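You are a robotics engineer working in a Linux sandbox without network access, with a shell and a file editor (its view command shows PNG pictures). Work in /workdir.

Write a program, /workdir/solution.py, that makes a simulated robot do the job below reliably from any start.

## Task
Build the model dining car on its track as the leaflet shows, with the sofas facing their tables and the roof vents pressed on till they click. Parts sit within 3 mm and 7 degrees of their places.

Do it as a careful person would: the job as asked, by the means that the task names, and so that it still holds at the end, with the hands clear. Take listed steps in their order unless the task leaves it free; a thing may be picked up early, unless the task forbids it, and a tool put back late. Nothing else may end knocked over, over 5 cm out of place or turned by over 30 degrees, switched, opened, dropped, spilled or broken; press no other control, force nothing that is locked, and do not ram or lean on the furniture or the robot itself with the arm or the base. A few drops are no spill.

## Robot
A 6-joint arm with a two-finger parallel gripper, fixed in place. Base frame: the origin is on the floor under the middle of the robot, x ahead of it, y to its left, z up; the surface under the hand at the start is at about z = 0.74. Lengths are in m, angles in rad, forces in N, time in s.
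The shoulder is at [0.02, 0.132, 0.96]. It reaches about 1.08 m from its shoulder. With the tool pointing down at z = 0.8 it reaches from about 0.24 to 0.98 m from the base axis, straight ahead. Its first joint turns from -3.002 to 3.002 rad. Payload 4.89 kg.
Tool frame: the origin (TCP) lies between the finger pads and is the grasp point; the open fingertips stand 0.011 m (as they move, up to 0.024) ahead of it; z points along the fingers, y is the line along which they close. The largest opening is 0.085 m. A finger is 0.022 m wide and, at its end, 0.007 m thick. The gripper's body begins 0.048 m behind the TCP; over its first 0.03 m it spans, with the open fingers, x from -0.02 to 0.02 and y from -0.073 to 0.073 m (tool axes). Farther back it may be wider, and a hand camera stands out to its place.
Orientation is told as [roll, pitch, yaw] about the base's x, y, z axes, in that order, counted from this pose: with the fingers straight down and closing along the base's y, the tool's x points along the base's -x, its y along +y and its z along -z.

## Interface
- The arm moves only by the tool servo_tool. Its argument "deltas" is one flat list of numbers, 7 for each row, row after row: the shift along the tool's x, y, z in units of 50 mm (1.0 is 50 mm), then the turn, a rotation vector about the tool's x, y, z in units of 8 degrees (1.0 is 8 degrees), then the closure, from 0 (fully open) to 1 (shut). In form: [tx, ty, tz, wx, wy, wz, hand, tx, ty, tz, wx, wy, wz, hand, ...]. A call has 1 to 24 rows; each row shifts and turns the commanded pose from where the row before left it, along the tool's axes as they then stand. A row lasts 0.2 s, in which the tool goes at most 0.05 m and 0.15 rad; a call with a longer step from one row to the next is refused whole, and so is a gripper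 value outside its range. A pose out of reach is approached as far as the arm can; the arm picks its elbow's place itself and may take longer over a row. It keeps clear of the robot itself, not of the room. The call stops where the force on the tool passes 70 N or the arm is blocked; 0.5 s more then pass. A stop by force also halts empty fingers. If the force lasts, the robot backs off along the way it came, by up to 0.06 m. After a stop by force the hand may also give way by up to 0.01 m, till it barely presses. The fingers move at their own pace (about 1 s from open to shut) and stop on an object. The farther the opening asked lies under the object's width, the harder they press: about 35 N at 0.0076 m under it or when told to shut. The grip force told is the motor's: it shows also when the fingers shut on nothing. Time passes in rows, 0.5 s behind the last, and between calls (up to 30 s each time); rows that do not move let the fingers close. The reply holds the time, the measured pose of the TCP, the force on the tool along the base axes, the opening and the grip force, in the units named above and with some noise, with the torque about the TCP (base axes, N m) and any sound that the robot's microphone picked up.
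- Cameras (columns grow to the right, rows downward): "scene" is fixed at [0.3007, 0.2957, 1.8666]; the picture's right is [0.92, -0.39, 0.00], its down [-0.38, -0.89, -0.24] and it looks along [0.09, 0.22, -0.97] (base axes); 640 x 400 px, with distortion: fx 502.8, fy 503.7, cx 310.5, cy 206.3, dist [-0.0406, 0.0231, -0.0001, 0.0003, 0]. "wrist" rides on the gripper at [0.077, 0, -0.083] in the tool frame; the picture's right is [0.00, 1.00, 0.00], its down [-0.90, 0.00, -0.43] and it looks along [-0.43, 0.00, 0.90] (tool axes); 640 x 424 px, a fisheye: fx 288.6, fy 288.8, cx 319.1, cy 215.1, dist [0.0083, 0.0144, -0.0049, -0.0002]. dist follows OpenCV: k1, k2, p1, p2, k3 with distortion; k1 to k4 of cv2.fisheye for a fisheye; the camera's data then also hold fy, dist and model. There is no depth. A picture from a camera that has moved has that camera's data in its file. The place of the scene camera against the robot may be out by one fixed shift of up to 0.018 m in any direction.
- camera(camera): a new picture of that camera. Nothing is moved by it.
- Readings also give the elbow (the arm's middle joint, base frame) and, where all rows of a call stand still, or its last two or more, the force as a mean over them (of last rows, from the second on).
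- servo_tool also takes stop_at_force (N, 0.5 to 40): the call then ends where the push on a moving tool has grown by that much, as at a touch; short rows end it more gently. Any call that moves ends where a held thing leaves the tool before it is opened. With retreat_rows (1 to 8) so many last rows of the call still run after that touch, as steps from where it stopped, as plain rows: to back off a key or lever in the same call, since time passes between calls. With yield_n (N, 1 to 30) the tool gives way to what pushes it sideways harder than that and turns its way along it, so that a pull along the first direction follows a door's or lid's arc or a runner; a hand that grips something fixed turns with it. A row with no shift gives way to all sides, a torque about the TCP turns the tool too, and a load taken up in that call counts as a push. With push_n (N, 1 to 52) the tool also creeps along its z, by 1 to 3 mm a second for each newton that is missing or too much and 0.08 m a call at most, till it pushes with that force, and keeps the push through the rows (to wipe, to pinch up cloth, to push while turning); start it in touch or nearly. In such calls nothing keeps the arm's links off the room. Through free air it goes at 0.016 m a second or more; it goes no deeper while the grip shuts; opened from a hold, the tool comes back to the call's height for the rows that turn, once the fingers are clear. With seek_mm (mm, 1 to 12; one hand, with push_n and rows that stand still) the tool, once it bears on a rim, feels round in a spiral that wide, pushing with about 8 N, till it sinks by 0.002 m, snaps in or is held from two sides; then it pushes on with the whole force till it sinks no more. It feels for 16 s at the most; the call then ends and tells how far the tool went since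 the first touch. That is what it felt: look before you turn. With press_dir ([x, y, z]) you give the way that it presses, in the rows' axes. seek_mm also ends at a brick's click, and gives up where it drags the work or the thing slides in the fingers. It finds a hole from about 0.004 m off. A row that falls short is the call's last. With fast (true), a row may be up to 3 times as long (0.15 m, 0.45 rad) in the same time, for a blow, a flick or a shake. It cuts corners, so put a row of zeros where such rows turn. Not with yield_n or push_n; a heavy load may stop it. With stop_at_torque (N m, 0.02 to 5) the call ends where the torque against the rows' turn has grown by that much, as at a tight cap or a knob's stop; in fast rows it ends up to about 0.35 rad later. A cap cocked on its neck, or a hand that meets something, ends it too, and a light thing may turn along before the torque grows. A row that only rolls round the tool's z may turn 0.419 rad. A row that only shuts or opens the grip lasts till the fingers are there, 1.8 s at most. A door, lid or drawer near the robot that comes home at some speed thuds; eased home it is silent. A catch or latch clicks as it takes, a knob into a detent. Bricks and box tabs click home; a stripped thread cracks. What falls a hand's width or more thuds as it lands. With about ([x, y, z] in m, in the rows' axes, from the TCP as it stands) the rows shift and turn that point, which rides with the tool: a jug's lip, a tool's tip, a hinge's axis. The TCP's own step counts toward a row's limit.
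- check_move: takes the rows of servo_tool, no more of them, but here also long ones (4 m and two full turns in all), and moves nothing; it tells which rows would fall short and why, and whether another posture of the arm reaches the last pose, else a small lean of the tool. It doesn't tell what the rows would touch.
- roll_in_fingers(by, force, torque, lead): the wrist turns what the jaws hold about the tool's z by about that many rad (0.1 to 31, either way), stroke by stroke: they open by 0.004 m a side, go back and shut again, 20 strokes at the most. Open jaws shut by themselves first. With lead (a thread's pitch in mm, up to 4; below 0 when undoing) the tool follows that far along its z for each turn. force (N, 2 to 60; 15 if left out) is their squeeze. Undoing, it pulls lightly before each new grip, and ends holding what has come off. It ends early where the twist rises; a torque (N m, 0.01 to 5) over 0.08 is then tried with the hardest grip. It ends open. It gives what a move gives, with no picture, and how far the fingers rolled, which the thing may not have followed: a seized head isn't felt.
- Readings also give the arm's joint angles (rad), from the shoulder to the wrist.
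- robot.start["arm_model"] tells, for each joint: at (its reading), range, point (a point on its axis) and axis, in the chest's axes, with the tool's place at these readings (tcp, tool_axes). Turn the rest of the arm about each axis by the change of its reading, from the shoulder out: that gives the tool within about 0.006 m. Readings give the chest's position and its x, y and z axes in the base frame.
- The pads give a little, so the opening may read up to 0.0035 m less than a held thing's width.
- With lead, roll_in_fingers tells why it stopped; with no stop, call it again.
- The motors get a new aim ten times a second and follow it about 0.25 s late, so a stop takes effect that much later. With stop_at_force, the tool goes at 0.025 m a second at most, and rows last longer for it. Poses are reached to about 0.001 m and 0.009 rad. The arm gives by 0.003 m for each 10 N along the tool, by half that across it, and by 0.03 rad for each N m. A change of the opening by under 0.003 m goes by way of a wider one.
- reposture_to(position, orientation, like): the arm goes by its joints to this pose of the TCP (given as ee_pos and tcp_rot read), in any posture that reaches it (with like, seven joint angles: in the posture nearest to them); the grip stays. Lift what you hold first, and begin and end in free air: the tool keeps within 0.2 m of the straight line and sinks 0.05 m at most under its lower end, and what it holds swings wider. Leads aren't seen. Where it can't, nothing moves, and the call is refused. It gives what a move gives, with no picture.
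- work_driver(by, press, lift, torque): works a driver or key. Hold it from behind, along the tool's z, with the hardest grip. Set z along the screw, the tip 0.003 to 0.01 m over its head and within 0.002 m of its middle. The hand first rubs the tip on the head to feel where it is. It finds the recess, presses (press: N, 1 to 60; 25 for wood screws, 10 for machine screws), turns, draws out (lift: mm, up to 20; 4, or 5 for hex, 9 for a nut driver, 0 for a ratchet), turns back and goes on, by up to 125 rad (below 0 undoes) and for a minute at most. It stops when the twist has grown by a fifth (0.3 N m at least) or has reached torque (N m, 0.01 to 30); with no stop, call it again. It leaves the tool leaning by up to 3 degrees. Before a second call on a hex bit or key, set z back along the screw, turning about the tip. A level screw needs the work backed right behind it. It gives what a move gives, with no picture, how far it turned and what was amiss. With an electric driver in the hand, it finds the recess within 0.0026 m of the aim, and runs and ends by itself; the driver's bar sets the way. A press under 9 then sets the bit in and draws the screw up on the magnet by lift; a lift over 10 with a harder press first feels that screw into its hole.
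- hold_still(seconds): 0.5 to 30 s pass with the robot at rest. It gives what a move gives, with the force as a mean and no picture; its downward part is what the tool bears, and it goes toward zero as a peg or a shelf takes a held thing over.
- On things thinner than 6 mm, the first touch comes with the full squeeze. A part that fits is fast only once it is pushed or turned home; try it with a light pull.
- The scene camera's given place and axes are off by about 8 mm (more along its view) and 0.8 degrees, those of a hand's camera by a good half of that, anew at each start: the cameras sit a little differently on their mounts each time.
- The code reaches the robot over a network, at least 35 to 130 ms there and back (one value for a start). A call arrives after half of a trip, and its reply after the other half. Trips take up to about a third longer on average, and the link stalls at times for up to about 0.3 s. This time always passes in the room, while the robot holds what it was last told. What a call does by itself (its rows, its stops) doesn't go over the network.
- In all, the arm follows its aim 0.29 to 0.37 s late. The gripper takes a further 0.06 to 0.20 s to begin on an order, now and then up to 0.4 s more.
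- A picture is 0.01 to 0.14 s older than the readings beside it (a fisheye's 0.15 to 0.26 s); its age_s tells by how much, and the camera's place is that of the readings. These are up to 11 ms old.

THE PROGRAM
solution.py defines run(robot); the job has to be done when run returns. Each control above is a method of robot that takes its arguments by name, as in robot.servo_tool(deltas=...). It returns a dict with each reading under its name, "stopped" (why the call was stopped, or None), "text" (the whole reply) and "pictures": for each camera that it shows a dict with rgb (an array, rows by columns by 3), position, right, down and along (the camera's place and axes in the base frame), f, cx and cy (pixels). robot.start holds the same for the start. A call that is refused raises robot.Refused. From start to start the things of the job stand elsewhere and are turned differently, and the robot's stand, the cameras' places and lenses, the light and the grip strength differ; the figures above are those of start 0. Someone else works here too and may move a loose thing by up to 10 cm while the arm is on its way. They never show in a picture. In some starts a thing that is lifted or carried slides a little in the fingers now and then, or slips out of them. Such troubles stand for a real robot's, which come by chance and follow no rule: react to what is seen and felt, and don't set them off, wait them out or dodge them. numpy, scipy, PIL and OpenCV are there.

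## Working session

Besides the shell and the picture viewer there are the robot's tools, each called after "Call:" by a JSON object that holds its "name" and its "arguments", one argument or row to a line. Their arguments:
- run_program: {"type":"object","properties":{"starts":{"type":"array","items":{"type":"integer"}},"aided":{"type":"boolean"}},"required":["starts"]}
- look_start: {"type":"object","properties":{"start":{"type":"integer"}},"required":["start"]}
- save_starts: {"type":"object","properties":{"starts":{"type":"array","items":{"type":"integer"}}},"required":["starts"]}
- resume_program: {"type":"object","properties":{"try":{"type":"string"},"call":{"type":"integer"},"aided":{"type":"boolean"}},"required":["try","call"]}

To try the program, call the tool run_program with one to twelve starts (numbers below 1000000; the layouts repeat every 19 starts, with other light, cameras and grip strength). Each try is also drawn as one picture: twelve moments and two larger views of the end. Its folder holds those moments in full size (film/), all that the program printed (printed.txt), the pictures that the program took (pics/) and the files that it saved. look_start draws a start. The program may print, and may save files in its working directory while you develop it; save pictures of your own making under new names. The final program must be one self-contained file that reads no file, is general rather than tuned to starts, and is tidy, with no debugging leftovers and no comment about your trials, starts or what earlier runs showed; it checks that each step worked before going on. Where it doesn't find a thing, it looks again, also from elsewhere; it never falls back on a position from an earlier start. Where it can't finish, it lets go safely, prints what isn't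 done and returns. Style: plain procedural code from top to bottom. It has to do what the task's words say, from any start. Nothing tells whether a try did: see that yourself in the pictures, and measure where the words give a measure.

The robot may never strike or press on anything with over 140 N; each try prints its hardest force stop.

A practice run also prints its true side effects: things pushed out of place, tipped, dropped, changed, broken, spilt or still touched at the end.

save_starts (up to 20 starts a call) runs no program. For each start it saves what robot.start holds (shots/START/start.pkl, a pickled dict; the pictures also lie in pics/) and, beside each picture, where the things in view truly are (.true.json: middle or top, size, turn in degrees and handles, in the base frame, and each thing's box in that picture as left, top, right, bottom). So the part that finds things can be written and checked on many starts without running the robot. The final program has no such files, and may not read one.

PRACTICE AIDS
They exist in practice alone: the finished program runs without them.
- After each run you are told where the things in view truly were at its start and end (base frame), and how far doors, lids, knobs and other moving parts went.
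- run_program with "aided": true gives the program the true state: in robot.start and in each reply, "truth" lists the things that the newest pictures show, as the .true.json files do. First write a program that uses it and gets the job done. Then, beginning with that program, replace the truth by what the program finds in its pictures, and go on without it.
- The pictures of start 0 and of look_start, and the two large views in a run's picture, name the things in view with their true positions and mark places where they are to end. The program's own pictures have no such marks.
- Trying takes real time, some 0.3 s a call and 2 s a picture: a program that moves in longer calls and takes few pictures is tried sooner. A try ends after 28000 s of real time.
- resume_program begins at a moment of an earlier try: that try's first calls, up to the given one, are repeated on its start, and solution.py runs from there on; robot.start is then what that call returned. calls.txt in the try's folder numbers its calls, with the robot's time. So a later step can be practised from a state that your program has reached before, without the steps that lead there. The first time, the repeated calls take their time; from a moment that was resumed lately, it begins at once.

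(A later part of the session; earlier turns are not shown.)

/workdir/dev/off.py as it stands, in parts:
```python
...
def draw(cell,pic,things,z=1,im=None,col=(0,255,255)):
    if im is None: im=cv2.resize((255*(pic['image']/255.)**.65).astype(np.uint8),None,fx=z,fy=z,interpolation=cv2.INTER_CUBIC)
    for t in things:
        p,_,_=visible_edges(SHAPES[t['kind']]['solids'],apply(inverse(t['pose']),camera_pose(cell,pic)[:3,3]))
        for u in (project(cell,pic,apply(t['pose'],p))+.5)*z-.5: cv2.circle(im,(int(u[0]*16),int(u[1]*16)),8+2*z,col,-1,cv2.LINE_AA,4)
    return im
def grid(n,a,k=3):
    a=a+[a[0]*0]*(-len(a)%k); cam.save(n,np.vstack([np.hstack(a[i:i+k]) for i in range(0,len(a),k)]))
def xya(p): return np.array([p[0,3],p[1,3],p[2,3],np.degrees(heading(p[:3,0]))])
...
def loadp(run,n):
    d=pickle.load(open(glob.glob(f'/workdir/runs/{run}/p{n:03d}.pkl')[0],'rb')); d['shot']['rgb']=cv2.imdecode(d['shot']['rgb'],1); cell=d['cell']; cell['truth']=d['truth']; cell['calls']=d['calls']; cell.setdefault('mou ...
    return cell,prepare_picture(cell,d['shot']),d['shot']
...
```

```bash
cd /workdir/dev/src; cat e_build.py y_main.py
```

```text
# ---------------------------------------------------------------- taking a part

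# The ways to pinch a part, across it and then along it: the width between the fingers, the
# middle of that width, and the heights over the part's foot that the fingertips may have.
PINCHES = dict(bogie=[(46, 0, (9, 14)), (66, 0, (9, 14))], floor=[(58, 0, (2,))],
               counter=[(36, 0, (6, 14)), (22, 0, (6, 14))], table=[(36, 0, (7, 14)), (24, 0, (7, 14))],
               sofa=[(36, 0, (3, 8)), (18, 0, (3, 7))], end=[(58, 0, (30, 38)), (29, -2, (30,))],
               wall=[(4, 0, (35,))], roof=[(58, 0, (2,))], vent=[(17, 0, (2.5,))])
# How far off its middle a part may be gripped; long ones so that the camera sees their near end.
SHIFTS = dict(floor=(0, 20, -20, 40), wall=(33, -28), roof=(45, 25, 0), vent=(0,))


def look_at(cell, thing):
    """Look closely at a loose thing; returns it as it now stands, or None if it isn't about there."""
    point, kind = thing['pose'][:3, 3], thing['kind']
    set_opening(cell, 85)
    picture = look_from(cell, views_of(point, 100 + 0.7 * SHAPES[kind]['radius'],
                                       heading(point) + np.array([0, 0.7, -0.7, 1.4, -1.4])))
    if picture is None:
        return None
    fresh = identify(cell, picture, kind, *point[:2]) if kind != 'wall' else None
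    if fresh:
        thing.update(fresh)
    update_things(cell, picture)
    nearest = min(things_of(cell, kind), key=lambda other: np.linalg.norm(other['pose'][:3, 3] - point), default=None)
    return nearest if nearest and np.linalg.norm(nearest['pose'][:3, 3] - point) < 20 else None


def twins_of(kind, pose):
    """The poses in which the part looks just the same."""
    turns = dict(sofa=1, end=1, vent=12).get(kind, 2)
    return [pose @ at(yaw=2 * np.pi * k / turns) for k in range(turns)]


def grips_for(kind, fitting):
    """The grips for the part with their drawbacks; to fit it into the car it is held across and upright."""
    grips = []
    for axis, (width, middle, heights) in enumerate(PINCHES[kind][:1 if fitting else 2]):
        for tilt, side, (i, height), (j, shift), spare in product(
                [0] if fitting else (0, 0.25, -0.25, 0.5, -0.5, -0.75, -1.0), (0, np.pi),
                enumerate(heights), enumerate(SHIFTS.get(kind, (0, 5, -5))), (11, 7)):
            tips = at(x=middle, z=height + 11 * abs(np.sin(tilt)), yaw=axis * np.pi / 2 + side) @ at(x=-shift)
            grips.append(dict(tool=tips @ tool_pose((0, 0, 0), 0, tilt) @ at(z=-finger_reach(width)),
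                              width=width, opening=width + spare,
                              drawback=4 * abs(tilt) + 2 * i + 3 * j + (11 - spare) / 2))
    return grips


def room_for(cell, tool, hand, points):
    """How far the hand stays from the points and the table as it comes down to this pose."""
    corners = apply(tool, np.vstack([part['corners'] for part in hand]))
    if corners[:, 2].min() < cell['table'] + 1.5:
        return 0.0
    return min(clearance(cell, pose, hand, points) for pose in (tool, tool @ at(z=-25), at(z=20) @ tool @ at(z=-45)))


def plan_grip(cell, thing, goal, fitting):
    """The best grip that is free and in reach where the part stands and at the goal.

    Returns it with the part's pose (of those that look the same) that goes with it.
    """
    kind, track = thing['kind'], cell['track']['pose']
    points = obstacle_points(cell, thing)
    outward = apply(inverse(track), goal[:3, 3])[0] * track[:3, 0]
    options = []
    for grip, pose in product(grips_for(kind, fitting), twins_of(kind, thing['pose'])):
        turn = abs(wrap(yaw_and_tilt(pose @ grip['tool'])[0] - neutral_yaw(pose[:3, 3])))
        camera_inside = fitting and (goal @ grip['tool'])[:3, 0] @ outward < -20
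        options.append((grip['drawback'] + turn + 3 * camera_inside, grip, pose))
    hands = {opening: hand_solids(opening) for opening in {grip['opening'] for _, grip, _ in options}}
    best, least, too_far = None, np.inf, np.inf
    for cost, grip, pose in sorted(options, key=lambda option: option[0]):
        tool = pose @ grip['tool']
        wrist = np.hypot(*apply(tool, (0, 0, -250))[:2])
        if cost > least or wrist > too_far:
            continue
        room = room_for(cell, tool, hands[grip['opening']], points)
        cost += 2 * max(5 - room, 0)
        if room > 1.5 and cost < least and within_last_joint(tool) and (not fitting or within_last_joint(goal @ grip['tool'])):
            if reachable(cell, tool) and reachable(cell, at(z=20) @ tool @ at(z=-45)):
                best, least = (grip, pose), cost
            elif wrist > 800:
                too_far = wrist - 2
    return best


def pick_up(cell, thing, grip):
    """Take the thing with this grip; False if it wasn't there to take."""
    cloud = apply(inverse(grip['tool']), SHAPES[thing['kind']]['cloud'])
    near_side = cloud[np.hypot(cloud[:, 0], cloud[:, 1]) < 45, 2].min()
    back = at(z=near_side - 8 - finger_reach(grip['width']))
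    set_opening(cell, grip['opening'])
    travel(cell, thing['pose'] @ grip['tool'] @ back)
    picture = photograph(cell)
    pose, quality = fit_edges(cell, [picture], thing, LEVEL, (6, 3, 1.5))
    if quality < 0.55 or colour_share(cell, picture, thing)[1] < 0.6:
        return False
    thing['pose'], tool = pose, pose @ grip['tool']
    settle(cell, tool @ back, 1.0)
    if move_to(cell, tool, step=4, stop_at_force=5):
        settle(cell, tool, 0.7)
        set_opening(cell, 0)
        if abs(cell['gap'] - grip['width']) < 3:
            # Shutting squares the part between the pads; what is left of the miss stays.
            miss = inverse(cell['tool']) @ tool
            thing['in hand'] = rigid(miss[:3, 3] * (1, 0, 1), turn_of(miss) * (0, 1, 0)) @ inverse(grip['tool'])
            thing['grip'], cell['held'] = grip, thing
            if 'slot' in thing:
                cell['full slots'].remove(thing.pop('slot'))
            return True
        set_opening(cell, grip['opening'])
    move_to(cell, cell['tool'] @ back, step=10)
    return False


def measure_in_hand(cell, picture):
    """See how the held part sits in the fingers; False if it doesn't show there."""
    held, tool = cell['held'], picture['tool']
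    fits = []
    for slide in (0, 1.5, 3, 5, 7, 9, 12):
        held['pose'] = tool @ at(z=slide) @ held['in hand']
        spread = (0.5, 0.2, 1.5, 0.001, 0.01, 0.002) if slide else (1, 0.2, 0.05, 0.001, 0.002, 0.002)
        pose, quality = fit_edges(cell, [picture], held, spread, (3, 2, 1.5), tool)
        fits.append((quality + 0.1 * (slide == 0), pose))
    quality, held['pose'] = max(fits, key=lambda fit: fit[0])
    held['in hand'] = inverse(tool) @ held['pose']
    return quality > 0.5


def let_go(cell):
    """Open the fingers a little and draw them back clear of the part."""
    held = cell['held']
    cell['held'] = None
    set_opening(cell, held['grip']['width'] + 9)
    move_to(cell, cell['tool'] @ at(z=-55), step=10)


def free_spot(cell, thing):
    """A bare place on the table near the thing, well in reach and with room for the hand all round."""
    radius = SHAPES[thing['kind']]['radius']
    room = cv2.distanceTransform(cell['bare'].astype(np.uint8), cv2.DIST_L2, 5) * 10
    spots = np.argwhere(room > 25)[:, ::-1] * 10.0 - 1200
    spots = spots[abs(np.hypot(*spots.T) - 650) < 170]
    points = obstacle_points(cell, thing)
    free = cKDTree(points[:, :2]).query(spots)[0] - radius
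    best = spots[np.argmax(8 * np.minimum(free, 65) - np.linalg.norm(spots - thing['pose'][:2, 3], axis=1))]
    return at(*best, cell['table'])


def set_down(cell):
    """Stand the held part on a free spot of the table."""
    held = cell['held']
    spot = free_spot(cell, held)
    yaw, tilt = yaw_and_tilt(inverse(held['in hand']))
    goal = spot @ at(yaw=neutral_yaw(spot[:3, 3]) - yaw + (2.2 if tilt < -0.3 else 0)) @ inverse(held['in hand'])
    travel(cell, at(z=12) @ goal)
    move_to(cell, at(z=-2) @ goal, step=1.5, stop_at_force=3)
    let_go(cell)
    held['pose'] = at(*held['pose'][:2, 3], cell['table'], heading(held['pose'][:3, 0]))


# ---------------------------------------------------------------- setting a part in its place

# The leaflet's steps: each part with its place on the track (x, y, height over the table, yaw).
STEPS = [
    ('bogie', (PIN_X, 0, 21, 0)), ('bogie', (-PIN_X, 0, 21, 0)),
    ('floor', (0, 0, 43, 0)),
    ('counter', (0, 0, 53, 0)), ('table', (72, 0, 53, 0)), ('table', (-72, 0, 53, 0)),
    ('sofa', (46, 0, 53, 0)), ('sofa', (98, 0, 53, np.pi)),
    ('sofa', (-46, 0, 53, np.pi)), ('sofa', (-98, 0, 53, 0)),
    ('end', (ROD_X, 0, 53, np.pi)), ('end', (-ROD_X, 0, 53, 0)),
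    ('wall', (0, SLOT_Y, 53, 0)), ('wall', (0, -SLOT_Y, 53, 0)),
    ('roof', (0, 0, 103, 0)),
    ('vent', (ROD_X, 0, 118, 0)), ('vent', (-ROD_X, 0, 118, 0))]

# Height over the seat at which a part first meets its guides, how far out these are, and the aim needed.
FITS = dict(bogie=(8, 10, 0.5), floor=(8.5, 112, 0.9), counter=(5.2, 10, 0.45), table=(5.2, 10, 0.45),
            sofa=(5.2, 10, 0.45), end=(73.2, 15, 0.5), wall=(50, 131, 0.5), roof=(23.2, 137, 0.9),
            vent=(8.2, 0, 0.4))


def between(right, left, z):
    return at(*(right[:2] + left[:2]) / 2, z, heading(right - left))


def seat_of(cell, kind, place):
    """Where the part goes, reckoned from the parts that carry it as they were last seen."""
    x, y, z, yaw = place
    if kind == 'bogie':
        return cell['track']['pose'] @ at(*place)
    if kind == 'floor':
        return between(*(bogie['pose'][:3, 3] for bogie in things_of(cell, 'bogie', True)), cell['table'] + z)
    if kind == 'wall':
        right, left = (end['pose'] for end in things_of(cell, 'end', True))
        return between(apply(right, (SLOT_X, -y, 0)), apply(left, (SLOT_X, y, 0)), cell['table'] + z)
    return things_of(cell, 'floor', True)[0]['pose'] @ at(x, y, z - 43, yaw)


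def measure_car(cell, picture):
    """Measure anew the parts of the car that carry others: they shift a little within their play."""
    for kind in ('bogie', 'floor', 'end'):
        for thing in things_of(cell, kind, True):
            if apart(thing['pose'], picture['tool']) < SHAPES[kind]['radius'] + 95:
                pose, quality = fit_edges(cell, [picture], thing, (0.5, 0.5, 0, 0, 0, 0.5 / SHAPES[kind]['radius']))
                if quality > 0.6:
                    thing['pose'] = pose


def align(cell, goal, span, tolerance):
    """Bring the held part to the goal; the arm's aim is coarse, so it may take several tries."""
    held = cell['held']
    for tries in range(14):
        level, height = offset(held['pose'], goal, span)
        if level < tolerance * (1 + tries / 20) and height < 1 + span / 150:
            break
        move_to(cell, goal @ inverse(held['in hand']))


def lower(cell, seat, entry):
    """Let the held part down by feel; returns how high over its seat it got stuck, or about 0."""
    held, free = cell['held'], cell['force']
    stops = 0
    while True:
        height = held['pose'][2, 3] - seat[2, 3]
        drop, step = (height + 1.5, 0.8) if height < 11 else (6, 0.8) if height > entry - 2 else (height - 8, 3)
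        stops += not move_to(cell, at(z=-drop) @ cell['tool'], step=step, stop_at_force=3)
        height, side = held['pose'][2, 3] - seat[2, 3], (cell['force'] - free)[:2]
        if height < 0.8 or stops > 2 or stops and height > entry - 1.5:
            return height
        if np.linalg.norm(side) > 1:
            move_to(cell, at(*0.2 * side) @ cell['tool'])


def insert(cell, kind, place):
    """Carry the held part to its place and set it in; False if it wouldn't go."""
    held = cell['held']
    entry, span, tolerance = FITS[kind]
    hover = at(z=entry + 2.5)
    travel(cell, at(z=6) @ hover @ seat_of(cell, kind, place) @ inverse(held['in hand']))
    for x, y in ((0, 0), (0, 0), (0.8, 0), (-0.8, 0), (0, 0.8), (0, -0.8)):
        picture = photograph(cell)
        if not measure_in_hand(cell, picture):
            return False
        measure_car(cell, picture)
        seat = seat_of(cell, kind, place) @ at(x, y)
        move_to(cell, hover @ seat @ inverse(held['in hand']), step=5)
        align(cell, hover @ seat, span, tolerance)
        cell['sounds'] = ''
        height = lower(cell, seat, entry)
        if kind == 'vent' and height < entry - 2:
            return press_home(cell, seat)
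        if height < 0.8:
            return True
        move_to(cell, at(z=entry + 4 - height) @ cell['tool'], step=5)
    return False


def press_home(cell, seat):
    """Press the held vent down on its rod till it clicks."""
    for force in (6, 12, 18):
        if clicked(cell):
            break
        follow(cell, [cell['tool']], rest=9, push_n=force)
    return clicked(cell)


def clicked(cell):
    return 'snap' in cell['sounds'] or 'click' in cell['sounds']


def install(cell, kind, place):
    for _ in range(6):
        search_table(cell, {kind: 1})
        if not things_of(cell, kind):
            raise Unfinished(f'no {kind} was found')
        seat = seat_of(cell, kind, place)
        if kind == 'wall':
            for end in things_of(cell, 'end', True):
                view = end['pose'] @ tool_pose((0, 0, 115), np.pi)
                measure_car(cell, look_from(cell, [view]))
        thing = look_at(cell, min(things_of(cell, kind), key=lambda thing: apart(thing['pose'], seat)))
        if not thing:
            continue
        fitting = plan_grip(cell, thing, seat, True)
        plan = fitting or plan_grip(cell, thing, seat, False)
        if not plan:
            continue
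        grip, thing['pose'] = plan
        if not pick_up(cell, thing, grip):
            continue
        if not fitting:
            set_down(cell)
            continue
        if not insert(cell, kind, place):
            raise Unfinished(f'the {kind} would not go in')
        let_go(cell)
        picture = photograph(cell)
        thing['pose'] = seat_of(cell, kind, place)
        thing['placed'] = True
        measure_car(cell, picture)
        CHECK(cell, picture, thing, place)
        return
    raise Unfinished(f'the {kind} could not be picked up')


def prepare(cell):
    cell['track'] = find_track(cell)
    calibrate(cell)
    cell['things'].append(cell['track'])
    search_table(cell, dict(NEEDED, leaflet=1))


def run(robot):
    cell = {'robot': robot, 'things': [], 'held': None, 'closure': 0.0, 'table': 740.0, 'full slots': [-1, 1],
            'camera fix': np.eye(4), 'reading offset': np.zeros(3), 'table tone': np.array([-0.2, -0.35, 4.4]),
            'bare': np.zeros((240, 240), bool), 'sounds': ''}
    note_reading(cell, robot.start)
    cell['mount'] = inverse(cell['tool']) @ given_pose(robot.start['pictures']['wrist'])
    done = 0
    try:
        prepare(cell)
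        for kind, place in STEPS:
            install(cell, kind, place)
            done += 1
    except Unfinished as trouble:
        print(f'Not finished: {trouble}. Not in place:', ', '.join(kind for kind, _ in STEPS[done:]))
```

```bash
cd /workdir/dev/src; cat z_debug.py; cat ../off.py; nproc; free -g
```

```text
# ================= dev hooks (not in the final program)
import pickle as _pk, time as _tm
np.set_printoptions(precision=2, suppress=True, linewidth=220)
_D = dict(n=0, calls=0, t0=_tm.time(), truth=None, cell=None)
def _xya(p): return np.array([p[0, 3], p[1, 3], p[2, 3], np.degrees(heading(p[:3, 0]))])
def _v6(p): return np.r_[p[:3, 3], turn_of(p) * 1000]
_F = open('log.txt', 'w')
def LOG(*a): print('[%d %.0fs]' % (_D['calls'], _D['cell']['reply']['clock'] if _D['cell'] else 0), *a, flush=True, file=_F)
def _state(cell): return {k: v for k, v in cell.items() if k != 'robot'}
def REPORT(cell):
    LOG('fix', _v6(cell['camera fix']), cell['reading offset'], cell['mount'][:3, 3], 'table %.2f' % cell['table'], 'real %.0f' % (_tm.time() - _D['t0']))
    for t in sorted(cell['things'], key=lambda t: t['kind']): print('   ', t['kind'], _xya(t['pose']), '%.2f' % t['score'], t['placed'], file=_F)
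class _Robot:
    def __init__(s, r): s.r = r; s.start = r.start; s.Refused = r.Refused
    def __getattr__(s, n):
        f = getattr(s.r, n)
        def g(**k):
            q = f(**k); _D['calls'] += 1
            if q.get('truth'): _D['truth'] = q['truth']
            if n == 'check_move' and 'would fall short' in q: LOG('check_move', q['text'][17:110])
            elif n != 'camera' and n != 'check_move':
                if q.get('stopped') and (_D.get('seat') is None or 'as was asked' not in q['stopped']): LOG('STOPPED', q['stopped'])
                extra = [l for l in q['text'].split('\n') if 'sound' in l.lower() or 'heard' in l.lower() or 'click' in l.lower() or 'thud' in l.lower()]
                if extra: LOG('SOUND', q.get('heard'))
            return q
        return g
_note = note_reading
def note_reading(cell, reply): _D['cell'] = cell; _note(cell, reply)
_prep = prepare_picture
def prepare_picture(cell, shot):
    _D['n'] += 1; s = dict(shot); s['rgb'] = cv2.imencode('.png', shot['rgb'])[1]
    _pk.dump(dict(shot=s, cell=_state(cell), truth=_D['truth'], calls=_D['calls']), open('p%03d.pkl' % _D['n'], 'wb'))
    return _prep(cell, shot)
_upd = update_things
def update_things(cell, picture):
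    b = {id(t): t for t in cell['things'] if t['kind'] != 'wall'}; t0 = _tm.time(); _upd(cell, picture); a = {id(t): t for t in cell['things'] if t['kind'] != 'wall'}
    f = lambda t: '%s(%.0f,%.0f,%.0f|%.2f)' % (t['kind'], *_xya(t['pose'])[[0, 1, 3]], t['score'])
    LOG('p%03d' % _D['n'], _xya(cell['tool']).round(), '%.1fs' % (_tm.time() - t0), *['+' + f(t) for i, t in a.items() if i not in b], *['-' + f(t) for i, t in b.items() if i not in a])
_run = run
RESUME = None
def run(robot):
    robot = _Robot(robot)
    try:
        if RESUME is None:
            _run(robot); cell = _D['cell']
            if cell['held'] and 'left the tool' in str(cell['reply']['stopped']):
                t = cell['held']; LOG('DROP', t['kind'], _xya(t['pose']), 'track', apply(inverse(cell['track']['pose']), t['pose'][:3, 3])); cell['held'] = None; forget(cell, t)
                set_opening(cell, 85); move_to(cell, at(z=60) @ cell['tool']); overview(cell, t['pose'][:3, 3]); overview(cell, t['pose'][:3, 3], 1.5)
                known = things_of(cell, t['kind']) + things_of(cell, t['kind'], True); name = _near(t)['name']
                x = max([x for x in _D['truth'] if x['name'] == name], key=lambda x: min([1e3] + [np.linalg.norm(np.array(x['centre'][:2]) * 1000 - k['pose'][:2, 3]) for k in known])); LOG('LIES', x)
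                for turn in (0, 2.1, -2.1): look_from(cell, views_of(np.array(x['centre']) * 1000, 100 + SHAPES[t['kind']]['radius'], [neutral_yaw(x['centre']) + turn]))
            return
        import base64, zlib
        d = _pk.loads(zlib.decompress(base64.b64decode(RESUME))); cell = d['cell']; cell['robot'] = robot; cell.setdefault('bare', np.zeros((240, 240), bool)); cell['things'] = [t for t in cell['things'] if t['kind'] != 'leaflet' or t['pose'][1, 3] > 200]; _D.update(cell=cell, calls=d['calls'], n=d['n'])
        for kind, place in STEPS[sum(t['placed'] for t in cell['things']) - 1:]: install(cell, kind, place)
    except Unfinished as e: print('Not finished', e)
    finally: REPORT(_D['cell'])
def _wrap(name, before=None, after=None):
    f = globals()[name]
    def g(cell, *a, **k):
        b = before(cell, *a) if before else None
        r = f(cell, *a, **k)
        if after: after(cell, r, b, *a)
        return r
    globals()[name] = g
def _truth(t):
    n = dict(floor='carriage floor', sofa='model sofa', table='model table', counter='model counter', end='carriage end', wall='window wall', roof='carriage roof', vent='roof vent').get(t['kind'], t['kind'])
    c = [x for x in _D['truth'] or [] if x['name'] == n]
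    if not c: return ''
    x = min(c, key=lambda x: np.linalg.norm(np.array(x['centre'][:2]) * 1000 - t['pose'][:2, 3]))
    return 'truth %s yaw %s tilt %s foot %s' % ((np.array(x['centre']) * 1000).round().astype(int).tolist(), x['yaw'], x['tilt'], round(x['foot_top_z'][0] * 1000))
def CHECK(cell, picture, thing, place):
    seat = seat_of(cell, thing['kind'], place); pose, q = fit_edges(cell, [picture], thing, LEVEL)
    LOG('CHECK p%03d' % _D['n'], thing['kind'], 'vs seat', _v6(inverse(seat) @ pose)[[0, 1, 5]], 'q %.2f' % q, _xya(pose), _truth(thing), 'real %.0f' % (_tm.time() - _D['t0']))
def _bi(c, k, p):
    i = sum(t['placed'] for t in c['things']) - 1; LOG('===== step', i, k, p)
    _pk.dump(dict(cell=_state(c), calls=_D['calls'], n=_D['n']), open('s%02d.pkl' % i, 'wb'))
_wrap('install', _bi)
_wrap('prepare', None, lambda c, r, b: REPORT(c))
_wrap('plan_grip', lambda c, *a: _tm.time(), lambda c, r, b, t, s, f: LOG('plan', f, '%.1fs' % (_tm.time() - b), None if r is None else (_xya(r[1]), np.degrees(yaw_and_tilt(r[1] @ r[0]['tool'])).round().tolist(), r[0]['width'], r[0]['opening'], r[0]['tool'][:3, 3]), _truth(t)))
_wrap('set_down', lambda c: c['held'], lambda c, r, t: LOG('set down', _xya(t['pose'])))
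def _ap(c, r, b, t, g):
    LOG('pick', r, 'gap %.1f' % c['gap'], 'F', c['force'], _v6(t['in hand'] @ g['tool']) if r else '')
    if r and DEV_REF:
        p = photograph(c); t['pose'] = p['tool'] @ t['in hand']
        LOG('   ref p%03d' % _D['n'], *[(_v6(inverse(p['tool']) @ q @ inverse(t['in hand'])), round(u, 2)) for q, u in [fit_edges(c, [p], t, s, (4, 2, 1.5), p['tool']) for s in ((1, .5, .01, .001, .001, .002), (2, .5, 2, .01, .1, .02))]])
_wrap('pick_up', None, _ap)
def _near(t):
    n = dict(floor='carriage floor', sofa='model sofa', table='model table', counter='model counter', end='carriage end', wall='window wall', roof='carriage roof', vent='roof vent').get(t['kind'], t['kind'])
    return min([x for x in _D['truth'] or [] if x['name'] == n], key=lambda x: np.linalg.norm(np.array(x['centre']) * 1000 - t['pose'][:3, 3]), default=None)
def _tdiff(t, tool, pose):
    x = _near(t)
    if not x: return ''
    k = SHAPES[t['kind']]['corners']; mid = apply(pose, (k.min(0) + k.max(0)) / 2)
    return 'TRUE d %s tilt %s' % (tool[:3, :3].T @ (np.array(x['centre']) * 1000 - mid), x['tilt'])
def _am(c, r, b, p):
    t = c['held']; d = _v6(t['in hand'] @ inverse(b)); q, u = fit_edges(c, [p], t, (2, .5, 2, .01, .1, .02), (4, 2, 1.5), p['tool'])
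    LOG('in hand p%03d' % _D['n'], r, d, 'free', _v6(inverse(p['tool']) @ q @ inverse(b)), '%.2f' % u, 'gap %.1f' % c['gap'], _tdiff(t, p['tool'], p['tool'] @ b))
_wrap('measure_in_hand', lambda c, p: c['held']['in hand'], _am)
_wrap('measure_car', lambda c, p: [(t, t['pose']) for t in c['things']], lambda c, r, b, p: LOG('car p%03d' % _D['n'], *['%s %s' % (t['kind'], _v6(inverse(q) @ t['pose'])[[0, 1, 5]]) for t, q in b if t['pose'] is not q]))
_wrap('align', lambda c, *a: _D['calls'], lambda c, r, b, g, s, tol: LOG('align', _D['calls'] - b, _v6(inverse(g) @ c['held']['pose'])))
def _bl(c, seat, e): _D['seat'] = seat
def _al(c, r, b, *a): _D['seat'] = None; LOG('lower ->', '%.2f' % r)
_wrap('lower', _bl, _al)
_wrap('press_home', lambda c, s: _bl(c, s, 0), lambda c, r, b, s: _al(c, r, b))
def _af(c, r, b, *a):
    s = _D.get('seat')
    if s is not None: LOG('    ', _v6(inverse(s) @ c['held']['pose']), 'F', s[:3, :3].T @ c['force'], 'M', s[:3, :3].T @ c['reply']['moment'], '' if r else 'stop')
_wrap('follow', None, _af)
DEV_REF = True
# offline helpers: loads the program's source into this namespace
import sys,time,glob,pickle,json; sys.path.insert(0,'/workdir/dev')
for _f in sorted(glob.glob('/workdir/dev/src/[a-y]*.py')): exec(compile(open(_f).read(),_f,'exec'))
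import cam
np.set_printoptions(precision=2,suppress=True,linewidth=200)
FIX0=rigid((.12,.29,-6.45),(-2.4e-3,-6.37e-3,3.44e-3))
def toolof(r):
    t=at(*np.array(r['ee_pos'])*1000); t[:3,:3]=Rotation.from_euler('xyz',r['tcp_rot']).as_matrix()@np.diag([-1,1,-1]); return t
MOUNT=rigid((77,0,-83),np.array([-348.6,-348.8,1543.8])/1000)
def newcell(r,fix=np.eye(4),gap=85): return {'mount':MOUNT,'held':None,'tool':toolof(r),'gap':gap,'camera fix':fix,'table':740.,'things':[],'table tone':np.array([-.2,-.35,4.4])}
COL=np.array([(0,0,0),(0,110,0),(70,70,70),(150,150,150),(255,255,255),(230,190,130),(120,60,20),(0,60,255),(200,0,255),(255,230,0),(255,0,0)],np.uint8)
def draw(cell,pic,things,z=1,im=None,col=(0,255,255)):
    if im is None: im=cv2.resize((255*(pic['image']/255.)**.65).astype(np.uint8),None,fx=z,fy=z,interpolation=cv2.INTER_CUBIC)
    for t in things:
        p,_,_=visible_edges(SHAPES[t['kind']]['solids'],apply(inverse(t['pose']),camera_pose(cell,pic)[:3,3]))
        for u in (project(cell,pic,apply(t['pose'],p))+.5)*z-.5: cv2.circle(im,(int(u[0]*16),int(u[1]*16)),8+2*z,col,-1,cv2.LINE_AA,4)
    return im
def grid(n,a,k=3):
    a=a+[a[0]*0]*(-len(a)%k); cam.save(n,np.vstack([np.hstack(a[i:i+k]) for i in range(0,len(a),k)]))
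def xya(p): return np.array([p[0,3],p[1,3],p[2,3],np.degrees(heading(p[:3,0]))])
KIND={'bogie':'bogie','carriage floor':'floor','model sofa':'sofa','model table':'table','model counter':'counter','carriage end':'end','window wall':'wall','carriage roof':'roof','roof vent':'vent'}
def loadp(run,n):
    d=pickle.load(open(glob.glob(f'/workdir/runs/{run}/p{n:03d}.pkl')[0],'rb')); d['shot']['rgb']=cv2.imdecode(d['shot']['rgb'],1); cell=d['cell']; cell['truth']=d['truth']; cell['calls']=d['calls']; cell.setdefault('mount',MOUNT)
    return cell,prepare_picture(cell,d['shot']),d['shot']
def v6(p): return np.r_[p[:3,3],turn_of(p)*1000]
def errdraw(cell,pic,thing,pose=None,z=3,box=None,size=600):
    pose=thing['pose'] if pose is None else pose
    e=find_edges(cell,pic,thing,pose,1.5); r,_=edge_errors(cell,e,pose,pose); uv=project(cell,pic,apply(pose,e['points']))
    ctr=(uv.min(0)+uv.max(0))/2 if box is None else np.array(box)
    if z is None: z=size/(np.ptp(uv,axis=0).max()+24)
    M=np.array([[z,0,size/2-z*ctr[0]],[0,z,size/2-z*ctr[1]]])
    im=cv2.warpAffine((255*(pic['image']/255.)**.6).astype(np.uint8),M,(size,size),flags=cv2.INTER_CUBIC)
    for u,x,w in zip(uv,r,e['weights']):
        p=M@[*u,1]; cv2.circle(im,(int(p[0]*16),int(p[1]*16)),20,(0,0,255) if w<0.1 else (0,255,255) if abs(x)<0.4 else (255,0,0),-1,cv2.LINE_AA,4)
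    return im
2
               total        used        free      shared  buff/cache   available
Mem:               3           0           3           0           0           3
Swap:              0           0           0
```

View /workdir/start0/pics/000_scene.png

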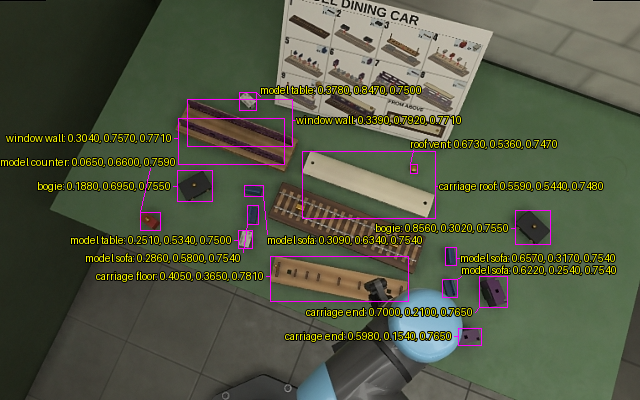

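```bash
cd /workdir/runs; ls 016_start3 | head -150 | tr '\n' ' '; echo; grep -n "step 12" -A25 016_start3/log.txt | cut -c1-230; cat ../dev/cam.py
```

```text
calls.txt film film.png log.txt p001.pkl p002.pkl p003.pkl p004.pkl p005.pkl p006.pkl p007.pkl p008.pkl p009.pkl p010.pkl p011.pkl p012.pkl p013.pkl p014.pkl p015.pkl p016.pkl p017.pkl p018.pkl p019.pkl p020.pkl p021.pkl p022.pkl p023.pkl p024.pkl p025.pkl p026.pkl p027.pkl p028.pkl p029.pkl p030.pkl p031.pkl p032.pkl p033.pkl p034.pkl p035.pkl p036.pkl p037.pkl p038.pkl p039.pkl p040.pkl p041.pkl p042.pkl p043.pkl p044.pkl p045.pkl p046.pkl p047.pkl p048.pkl p049.pkl p050.pkl p051.pkl p052.pkl p053.pkl p054.pkl p055.pkl p056.pkl p057.pkl p058.pkl p059.pkl p060.pkl p061.pkl p062.pkl p063.pkl p064.pkl p065.pkl p066.pkl p067.pkl p068.pkl p069.pkl p070.pkl p071.pkl p072.pkl p073.pkl p074.pkl p075.pkl p076.pkl p077.pkl p078.pkl p079.pkl p080.pkl p081.pkl p082.pkl p083.pkl p084.pkl p085.pkl p086.pkl p087.pkl p088.pkl p089.pkl p090.pkl p091.pkl p092.pkl p093.pkl p094.pkl p095.pkl p096.pkl p097.pkl p098.pkl p099.pkl p100.pkl p101.pkl pics printed.txt s00.pkl s01.pkl s02.pkl s03.pkl s04.pkl s05.pkl s06.pkl s07.pkl s08.pkl s09.pkl s10.pkl s11.pkl s12.pkl solution.py 
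197:[414 757s] ===== step 12 wall (0, 23.55, 53, 0)
198-[418 766s] car p078 floor [-0.15  0.35  0.36] end [-0.73  0.02 -3.49]
199-[422 775s] car p079 floor [-0.05 -0.21 -0.52] end [0.21 0.15 2.01]
200-[426 781s] p080 [ 786.  431.  937. -151.] 0.8s
201-[428 781s] plan True 1.8s (array([791.69, 431.36, 746.6 ,  90.  ]), [90.0, 0.0], 4, 15, array([-33.  ,   0.  ,  59.19])) truth [788, 433, 771] yaw -90.0 tilt 0 foot 746
202-[432 791s] pick False gap 15.3 F [0.06 0.17 0.08] 
203-[436 800s] car p082 floor [-0.1   0.44 -0.04] end [ 0.11 -0.17  0.74]
204-[440 809s] car p083 floor [-0.15 -0.43  0.36] end [ 0.08 -0.02 -5.59]
205-[444 816s] p084 [ 792.  430.  939. -152.] 1.2s
206-[446 816s] plan True 1.7s (array([791.36, 431.53, 746.6 ,  89.69]), [90.0, 0.0], 4, 15, array([-33.  ,   0.  ,  59.19])) truth [788, 433, 771] yaw -90.0 tilt 0 foot 746
207-[451 827s] pick False gap 14.4 F [0.11 0.08 0.08] 
208-[456 838s] car p086 floor [-0.02  0.31 -0.16] end [0.04 0.12 0.17]
209-[460 847s] car p087 floor [-0.03 -0.29  0.17] end [-0.12  0.01  0.3 ]
210-[465 855s] p088 [ 792.  432.  938. -151.] 1.0s
211-[467 855s] plan True 1.2s (array([791.4 , 431.13, 746.6 ,  90.03]), [-270.0, 0.0], 4, 15, array([-33.  ,   0.  ,  59.19])) truth [788, 433, 771] yaw -90.0 tilt 0 foot 746
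212-[471 864s] pick False gap 15.5 F [ 0.04  0.15 -0.3 ] 
213-[475 874s] car p090 floor [ 0.07  0.09 -1.02] end [-0.09  0.24 -5.09]
214-[480 884s] car p091 floor [-0.18 -0.11  0.05] end [-0.05  0.06 -1.51]
215-[485 892s] p092 [ 791.  430.  939. -151.] 1.0s
216-[487 892s] plan True 1.5s (array([791.52, 431.31, 746.6 ,  90.01]), [-270.0, 0.0], 4, 15, array([-33.  ,   0.  ,  59.19])) truth [788, 433, 771] yaw -90.0 tilt 0 foot 746
217-[491 902s] pick False gap 15.0 F [-0.03  0.05  0.09] 
218-[496 912s] car p094 floor [0.07 0.3  0.12] end [-0.08 -0.25  4.48]
219-[501 923s] car p095 floor [-0.11 -0.23 -0.95] end [0.01 0.16 4.3 ]
220-[506 931s] p096 [ 792.  432.  938. -152.] 1.2s
221-[508 931s] plan True 1.7s (array([791.45, 431.27, 746.6 ,  89.99]), [90.0, 0.0], 4, 15, array([-33.  ,   0.  ,  59.19])) truth [788, 433, 771] yaw -90.0 tilt 0 foot 746
222-[512 941s] pick False gap 15.3 F [0.22 0.06 0.14] 
import numpy as np, cv2, json, pickle
from scipy.spatial.transform import Rotation as Rot
np.set_printoptions(precision=4,suppress=True,linewidth=200)
def load(path):
    path=path.replace('.png','').replace('.json','')
    c=json.load(open(path+'.json')); c['rgb']=cv2.imread(path+'.png')[:,:,::-1].copy()
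    return c
def Rc(c):
    M=np.array([c['right'],c['down'],c['along']],float).T
    u,_,vt=np.linalg.svd(M); return u@vt
def proj(c,P):
    P=np.atleast_2d(P); q=(P-np.array(c['position']))@Rc(c); k=c['dist']
    if c['model']=='fisheye':
        r=np.hypot(q[:,0],q[:,1])+1e-12; t=np.arctan2(r,q[:,2]); t2=t*t
        d=t*(1+t2*(k[0]+t2*(k[1]+t2*(k[2]+t2*k[3]))))/r
        x,y=q[:,0]*d,q[:,1]*d
    else:
        a,b=q[:,0]/q[:,2],q[:,1]/q[:,2]; r2=a*a+b*b; g=1+r2*(k[0]+r2*(k[1]+r2*k[4]))
        x=a*g+2*k[2]*a*b+k[3]*(r2+2*a*a); y=b*g+k[2]*(r2+2*b*b)+2*k[3]*a*b
    return np.c_[c['f']*x+c['cx'],c['fy']*y+c['cy']]
def rays(c,uv):
    uv=np.atleast_2d(uv).astype(float); k=c['dist']
    x=(uv[:,0]-c['cx'])/c['f']; y=(uv[:,1]-c['cy'])/c['fy']
    if c['model']=='fisheye':
        d=np.hypot(x,y)+1e-12; t=d.copy()
        for _ in range(10):
            t2=t*t; t=d/(1+t2*(k[0]+t2*(k[1]+t2*(k[2]+t2*k[3]))))
        q=np.c_[x/d*np.sin(t),y/d*np.sin(t),np.cos(t)]
    else:
        a,b=x.copy(),y.copy()
        for _ in range(10):
            r2=a*a+b*b; g=1+r2*(k[0]+r2*(k[1]+r2*k[4]))
            a,b=(x-2*k[2]*a*b-k[3]*(r2+2*a*a))/g,(y-k[2]*(r2+2*b*b)-2*k[3]*a*b)/g
        q=np.c_[a,b,np.ones_like(a)]; q/=np.linalg.norm(q,axis=1)[:,None]
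    return q@Rc(c).T
def onz(c,uv,z):
    d=rays(c,uv); o=np.array(c['position']); return o+d*((z-o[2])/d[:,2])[:,None]
def pinhole(c,target,half,size=700,up=None):
    """virtual pinhole view centred on a 3D target; half = half width (m) at the target"""
    o=np.array(c['position']); a=np.array(target)-o; D=np.linalg.norm(a); a/=D
    dn=np.array(c['down']) if up is None else -np.array(up,float); r=np.cross(dn,a); r/=np.linalg.norm(r); dn=np.cross(a,r)
    g=np.linspace(-half,half,size); X,Y=np.meshgrid(g,g)
    P=np.array(target)+X[...,None]*r+Y[...,None]*dn
    uv=proj(c,P.reshape(-1,3)).reshape(size,size,2).astype(np.float32)
    return cv2.remap(c['rgb'],uv[...,0],uv[...,1],cv2.INTER_CUBIC)
def save(n,rgb): cv2.imwrite(n,np.ascontiguousarray(rgb[:,:,::-1]))
```

```bash
cd /workdir; cat > /tmp/w1.py <<'E'
exec(open('/workdir/dev/off.py').read())
ims=[]
for run,n in (('016_start3',80),('016_start3',81),('016_start7',80),('016_start11',87)):
    cell,pic,shot=loadp(run,n)
    ts=[t for t in cell['things'] if t['kind'] in('rack','wall')]
    print(run,n,[xya(t['pose']) for t in ts],[ (x['centre'],x['yaw'],x['tilt']) for x in cell['truth'] if x['name']=='window wall'])
    ims.append(draw(cell,pic,ts,z=1.5) if 0 else draw(cell,pic,ts,z=1))
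    ims.append(draw(cell,pic,[],z=1))
grid('/tmp/a.png',ims[:4],2)
grid('/tmp/b.png',ims[4:],2)
E
python /tmp/w1.py
```

```text
016_start3 80 [array([812.83, 431.44, 740.6 , -89.67]), array([787.83, 431.29, 746.6 , -89.67]), array([837.83, 431.58, 746.6 , -89.67])] [([0.788, 0.433, 0.771], -90.0, 0), ([0.838, 0.433, 0.771], -90.0, 0)]
016_start3 81 [array([816.69, 431.36, 740.6 , -90.  ]), array([791.69, 431.36, 746.6 ,  90.  ]), array([841.69, 431.36, 746.6 , -90.  ])] [([0.788, 0.433, 0.771], -90.0, 0), ([0.838, 0.433, 0.771], -90.0, 0)]
016_start7 80 [array([268.34, 815.76, 740.18, -45.12]), array([250.62, 798.12, 746.18, -45.12]), array([286.05, 833.4 , 746.18, -45.12])] [([0.251, 0.797, 0.771], -45.0, 0), ([0.286, 0.832, 0.771], -45.0, 0)]
016_start11 87 [array([215.96, 750.69, 740.68, -47.96]), array([197.39, 733.95, 746.68, -47.96]), array([234.53, 767.43, 746.68, -47.96])] [([0.198, 0.734, 0.771], -48.0, 0), ([0.235, 0.767, 0.771], -48.0, 0)]
```

View /tmp/a.png

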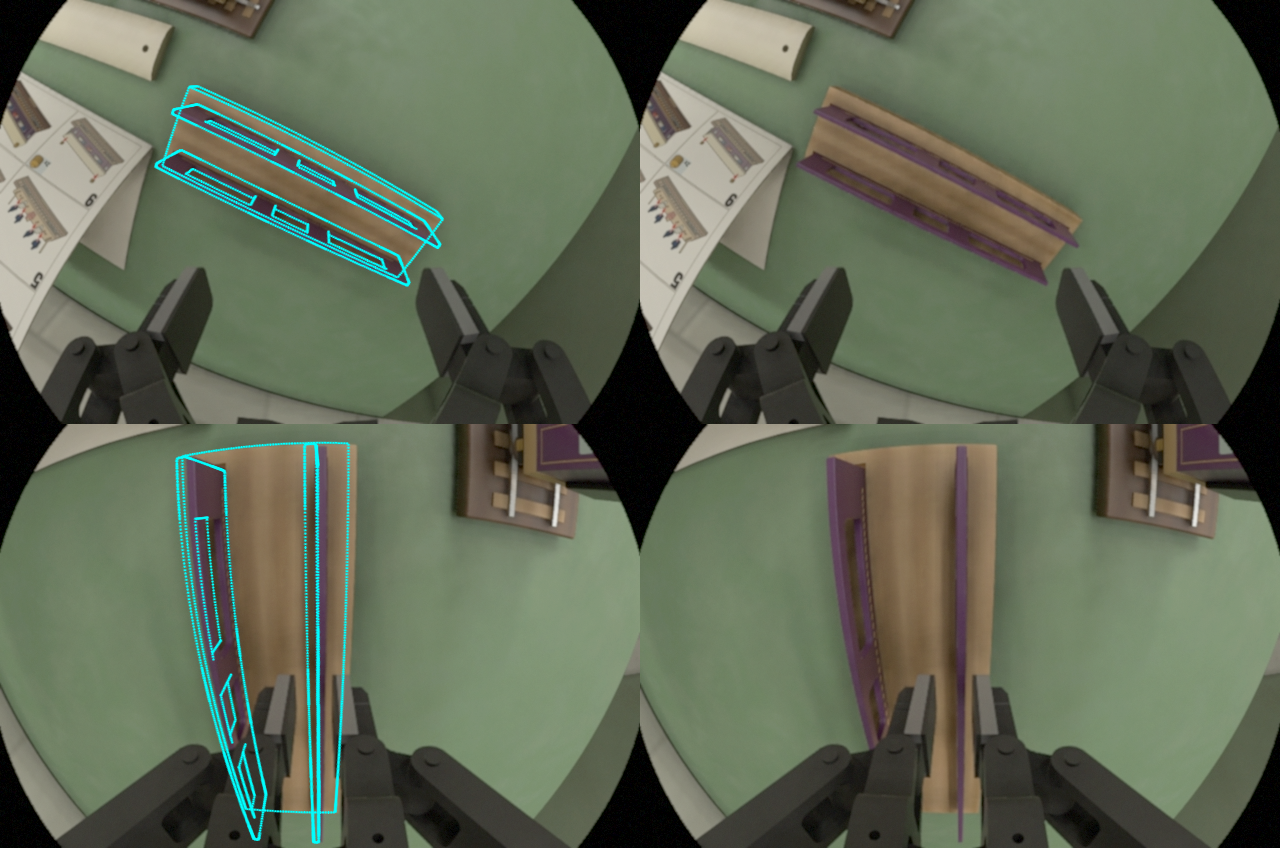

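```bash
cd /workdir/runs; grep -A62 "step 12" 016_start10/log.txt | cut -c1-200 | head -50; echo; grep -A32 "step 12" 016_start13/log.txt | cut -c1-200; 
```

```text
[375 665s] ===== step 12 wall (0, 23.55, 53, 0)
[380 676s] car p075 floor [ 0.29  0.15 -0.12] end [ 0.06 -0.03  0.59]
[384 684s] car p076 floor [-0.1  -0.24  0.95] end [-0.28  0.25  1.72]
[389 694s] p077 [ 212.  721.  938. -106.] 1.5s
[391 694s] plan True 2.2s (array([212.79, 721.76, 746.44, 138.65]), [-221.0, 0.0], 4, 15, array([-33.  ,   0.  ,  59.19])) truth [212, 722, 771] yaw -41.0 tilt 0 foot 746
[399 710s] pick True gap 4.0 F [-0.2  -0.19  0.17] [ 0.3   0.    0.57  0.   -1.99  0.  ]
[400 710s]    ref p079 (array([-0.88,  0.32,  0.  , -0.01, -0.05, -0.4 ]), np.float64(0.58)) (array([  0.69,   0.3 ,   2.79,  -1.53, -22.09,  -0.58]), np.float64(0.68))
[402 716s] in hand p080 True [-0.01  0.17  0.   -0.04 -0.01  0.83] free [-1.45  0.28  4.26 -0.81 47.16 -0.65] 0.70 gap 4.0 TRUE d [-0.72  0.43  0.49] tilt 1
[402 716s] car p080 floor [-0.33  0.33 -2.32] end [0.   0.2  1.48]
[409 727s] align 6 [ 0.26 -0.41 -0.3   3.04 -6.   -1.24]
[410 729s]      [ 0.44 -0.63 47.1   3.05 -8.99  0.77] F [-0.35  0.16  0.5 ] M [ 0.04 -0.11  0.05] 
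[411 731s]      [ 1.12 -0.85 35.17  4.04 -5.   -1.24] F [0.99 0.85 0.  ] M [ 0.02  0.04 -0.01] stop
[412 732s]      [ 1.12 -0.85 35.07  4.04 -5.   -1.24] F [-0.09  0.18 -0.28] M [0.02 0.01 0.01] 
[413 734s]      [  1.05  -0.85  29.97   4.04 -11.    -1.23] F [0.42 0.28 0.  ] M [-0.    0.01  0.03] stop
[414 736s]      [ 1.09 -0.27 17.33 -1.93 -7.    5.76] F [ 0.5  -0.78  1.1 ] M [-0.01  0.06  0.  ] stop
[414 736s] lower -> 17.33
[416 739s] in hand p081 True [-0.08  0.51  8.84 -0.23 -9.02  1.15] free [ -0.74   0.51   7.8    1.77 -66.14   1.94] 0.68 gap 4.0 TRUE d [-3.52  0.34 -6.85] tilt 11
[416 739s] car p081 floor [ 0.58  0.49 -2.35]
[422 748s] align 5 [ 0.01 -0.03  0.03  0.26 -8.02 -4.39]
[423 750s]      [ 1.29 -0.46 47.03  0.26 -8.02 -4.39] F [ 0.23  0.03 -0.16] M [ 0.01  0.03 -0.03] 
[424 754s]      [ 1.21 -0.74  8.63  0.27 -8.02 -2.39] F [0.54 0.67 2.61] M [-0.01  0.08 -0.02] stop
[425 756s]      [  1.35  -0.74   8.69   0.27 -10.02  -2.39] F [ 0.12 -0.11  0.38] M [-0.01  0.04  0.04] 
[426 757s]      [ 1.21 -0.74  8.63  0.27 -8.02 -2.39] F [ 0.35 -0.49  1.4 ] M [ 0.02  0.09 -0.01] stop
[427 758s]      [ 1.29 -0.67  8.53  0.27 -8.02 -2.39] F [-0.07  0.21  0.4 ] M [-0.02  0.08 -0.01] stop
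[427 758s] lower -> 8.53
[429 762s] in hand p082 True [ 0.19  0.11 -0.   -0.03 -0.25 -1.36] free [   0.77    0.07    0.09    4.49 -147.92    0.47] 0.65 gap 4.0 TRUE d [ -2.86  -0.4  -15.46] tilt 11
[429 762s] car p082 floor [ 0.25 -0.36  0.15]
[430 764s] align 0 [-0.03  0.04 -0.46  3.31 -2.27 -1.06]
[431 767s]      [ 0.18  0.12 46.44  3.31 -2.27 -1.06] F [ 0.01  0.05 -0.35] M [-0.    0.03  0.01] 
[432 770s]      [ 0.54  0.1   8.14 -3.69 -2.27 -1.99] F [-0.    0.27  1.64] M [ 0.03 -0.04  0.01] stop
[433 772s]      [ 0.54  0.1   8.14 -3.69 -2.27 -1.99] F [0.28 0.14 1.2 ] M [ 0.03  0.01 -0.06] stop
[434 773s]      [ 0.61  0.17  8.14 -3.69 -2.27 -1.99] F [0.35 0.5  0.7 ] M [0.02 0.01 0.04] stop
[434 773s] lower -> 8.14
[436 776s] in hand p083 True [ 0.11  0.03 -0.    0.   -0.24 -0.37] free [   0.17   -0.02   -0.11    5.17 -140.33    1.81] 0.67 gap 4.0 TRUE d [ -3.61   0.03 -15.39] tilt 11
[436 776s] car p083 floor [0.4  0.17 0.81]
[446 791s] align 9 [ 0.28  0.33 -0.15  4.31 -2.52 -1.71]
[447 794s]      [-0.01  1.6  47.02  4.31 -4.52 -1.7 ] F [ 0.01 -0.28 -0.33] M [-0.04 -0.01 -0.05] 
[448 798s]      [-0.57  1.35  8.15  4.32 -2.52 -0.71] F [-0.17 -0.09  1.34] M [-0.04  0.04  0.02] stop
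[449 799s]      [-0.57  1.35  8.15  4.32 -2.52 -0.71] F [-0.78  0.07  0.9 ] M [-0.    0.01  0.02] stop
[450 800s]      [-0.99  0.4   7.95  5.31 -2.52 -1.72] F [ 0.16 -0.18  0.25] M [0.02 0.05 0.  ] 
[451 801s]      [-0.71  1.24  8.15  5.31 -2.52 -1.72] F [1.48 0.21 0.  ] M [ 0.01  0.01 -0.01] stop
[451 801s] lower -> 8.15
[453 804s] in hand p084 True [-0.02  0.04 -0.   -0.01 -0.16 -0.4 ] free [  -0.12   -0.09   -0.12    3.36 -145.1     1.86] 0.63 gap 4.0 TRUE d [ -3.32   0.14 -15.78] tilt 11
[453 804s] car p084 floor [ 0.5  -0.22 -0.27] end [ 0.93  0.25 25.  ]
[454 807s] align 0 [-0.37 -0.16  0.36 -2.67  0.32  0.22]
[455 810s]      [ 0.34 -1.29 47.26 -2.67  0.32  0.22] F [ 0.16  0.07 -0.37] M [0.04 0.04 0.  ] 
[456 813s]      [-0.73 -0.66  8.32 -2.67 -1.68  0.21] F [-0.4   0.35  0.28] M [ 0.01 -0.07 -0.01] 
[457 814s]      [-0.66 -0.73  8.15 -3.67 -2.68  0.22] F [-0.49 -1.35  0.2 ] M [ 0.04 -0.12 -0.02] stop
[458 816s]      [-0.66 -0.73  8.15 -3.67 -2.68  0.22] F [0.06 0.09 0.19] M [ 0.   -0.1   0.03] 
[459 817s]      [-0.66 -0.73  8.15 -3.67 -2.68  0.22] F [-0.14 -0.28  0.1 ] M [ 0.02 -0.06  0.02] stop

[361 642s] ===== step 12 wall (0, 23.55, 53, 0)
[365 648s] car p073 floor [-0.16 -1.66 -1.45] end [1.07 0.43 0.79]
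[369 657s] car p074 floor [0.35 1.46 1.11] end [ 0.03 -0.3  -0.39]
[374 666s] p075 [ 320.  799.  937. -112.] 1.2s
[376 666s] plan True 1.4s (array([322.39, 799.22, 746.4 , 132.96]), [-227.0, 0.0], 4, 15, array([-33.  ,   0.  ,  59.19])) truth [322, 799, 771] yaw -47.0 tilt 0 foot 746
[383 681s] pick True gap 4.0 F [ 0.06 -0.05  0.05] [-0.05  0.    0.01  0.    2.    0.  ]
[384 681s]    ref p077 (array([-0.19,  0.26,  0.  ,  0.25, -0.04, -1.81]), np.float64(0.65)) (array([ 0.24,  0.28,  0.63,  2.19, -8.51, -2.48]), np.float64(0.66))
[386 687s] in hand p078 True [-0.09  0.1   0.    1.03 -0.26 -3.77] free [-0.6   0.26  0.19  4.24  3.6  -4.06] 0.74 gap 4.0 TRUE d [0.55 0.37 0.46] tilt 0
[386 687s] car p078 floor [ 0.09 -0.6  -0.03] end [ 0.17 -0.65 -6.7 ]
[393 698s] align 6 [ 0.35  0.27  0.01 -1.04 -0.26  1.67]
[394 700s]      [ 0.42  0.2  47.21 -1.04 -0.26  1.67] F [ 0.04 -0.16 -0.23] M [-0.01  0.02  0.  ] 
[395 704s]      [-0.28  1.05  8.01 -1.04 -0.26  1.67] F [ 0.02  0.18 -0.2 ] M [ 0.    0.03 -0.02] 
[396 707s]      [ 0.57  1.33  0.31 -1.04 -0.26  1.67] F [ 0.49 -0.08  0.  ] M [-0.03  0.06  0.  ] stop
[396 707s] lower -> 0.31
[399 711s] car p079 floor [-0.2   0.05  0.03] end [0.04 0.37 1.21]
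[399 711s] CHECK p079 wall vs seat [0.42 1.05 3.37] q 0.71 [488.88 489.25 793.4  135.62] truth [489, 489, 818] yaw -45.0 tilt 0 foot 793 real 1005
[399 711s] ===== step 13 wall (0, -23.55, 53, 0)
[402 715s] car p080 floor [ 0.22 -0.82  0.09] end [ 0.03 -0.34 -7.53]
[406 723s] car p081 floor [0.03 1.35 0.11] end [-0.04  0.63 10.95]
[411 733s] p082 [ 359.  833.  938. -113.] 0.6s
[413 733s] plan True 1.2s (array([359.14, 833.42, 746.4 , 133.03]), [-227.0, 0.0], 4, 15, array([-33.  ,   0.  ,  59.19])) truth [359, 833, 771] yaw -47.0 tilt 0 foot 746
[419 746s] pick True gap 3.9 F [ 0.22  0.3  -0.11] [-0.56  0.    0.31  0.    0.01  0.  ]
[420 746s]    ref p084 (array([-0.43,  0.38, -0.  ,  0.24, -0.04, -0.42]), np.float64(0.8)) (array([-0.49,  0.46,  0.28,  7.79,  4.08,  0.01]), np.float64(0.82))
[422 751s] in hand p085 True [-0.34  0.23  0.    0.83 -0.09 -5.2 ] free [  0.58   0.73   0.65  13.66 -25.03  -2.94] 0.82 gap 3.9 TRUE d [-0.29 -0.13 -0.35] tilt 0
[422 751s] car p085 floor [-0.28 -0.49  3.18] end [-0.42 -0.63  0.7 ]
[428 761s] align 5 [ 0.51  0.3   0.34  1.13 -7.09  0.32]
[429 763s]      [ 0.16  0.94 47.54  1.13 -7.09  0.32] F [ 0.02 -0.23 -0.17] M [-0.01 -0.01 -0.01] 
[430 767s]      [ 0.03  1.22  7.14  1.13 -7.09  0.32] F [-0.08 -0.19  0.06] M [-0.01  0.04 -0.02] 
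[431 770s]      [-0.3   1.08  0.53  1.15 -4.09  0.32] F [-0.78 -0.06  0.7 ] M [-0.01  0.06  0.01] stop
[431 770s] lower -> 0.53
[434 774s] car p086 floor [ 0.33 -0.61 -2.29] end [ 0.17  0.65 -1.63]
[434 774s] CHECK p086 wall vs seat [0.15 0.2  4.87] q 0.73 [522.39 522.78 793.4  135.64] truth [523, 522, 818] yaw -45.0 tilt 0 foot 793 real 1122
[434 774s] ===== step 14 roof (0, 0, 103, 0)
```

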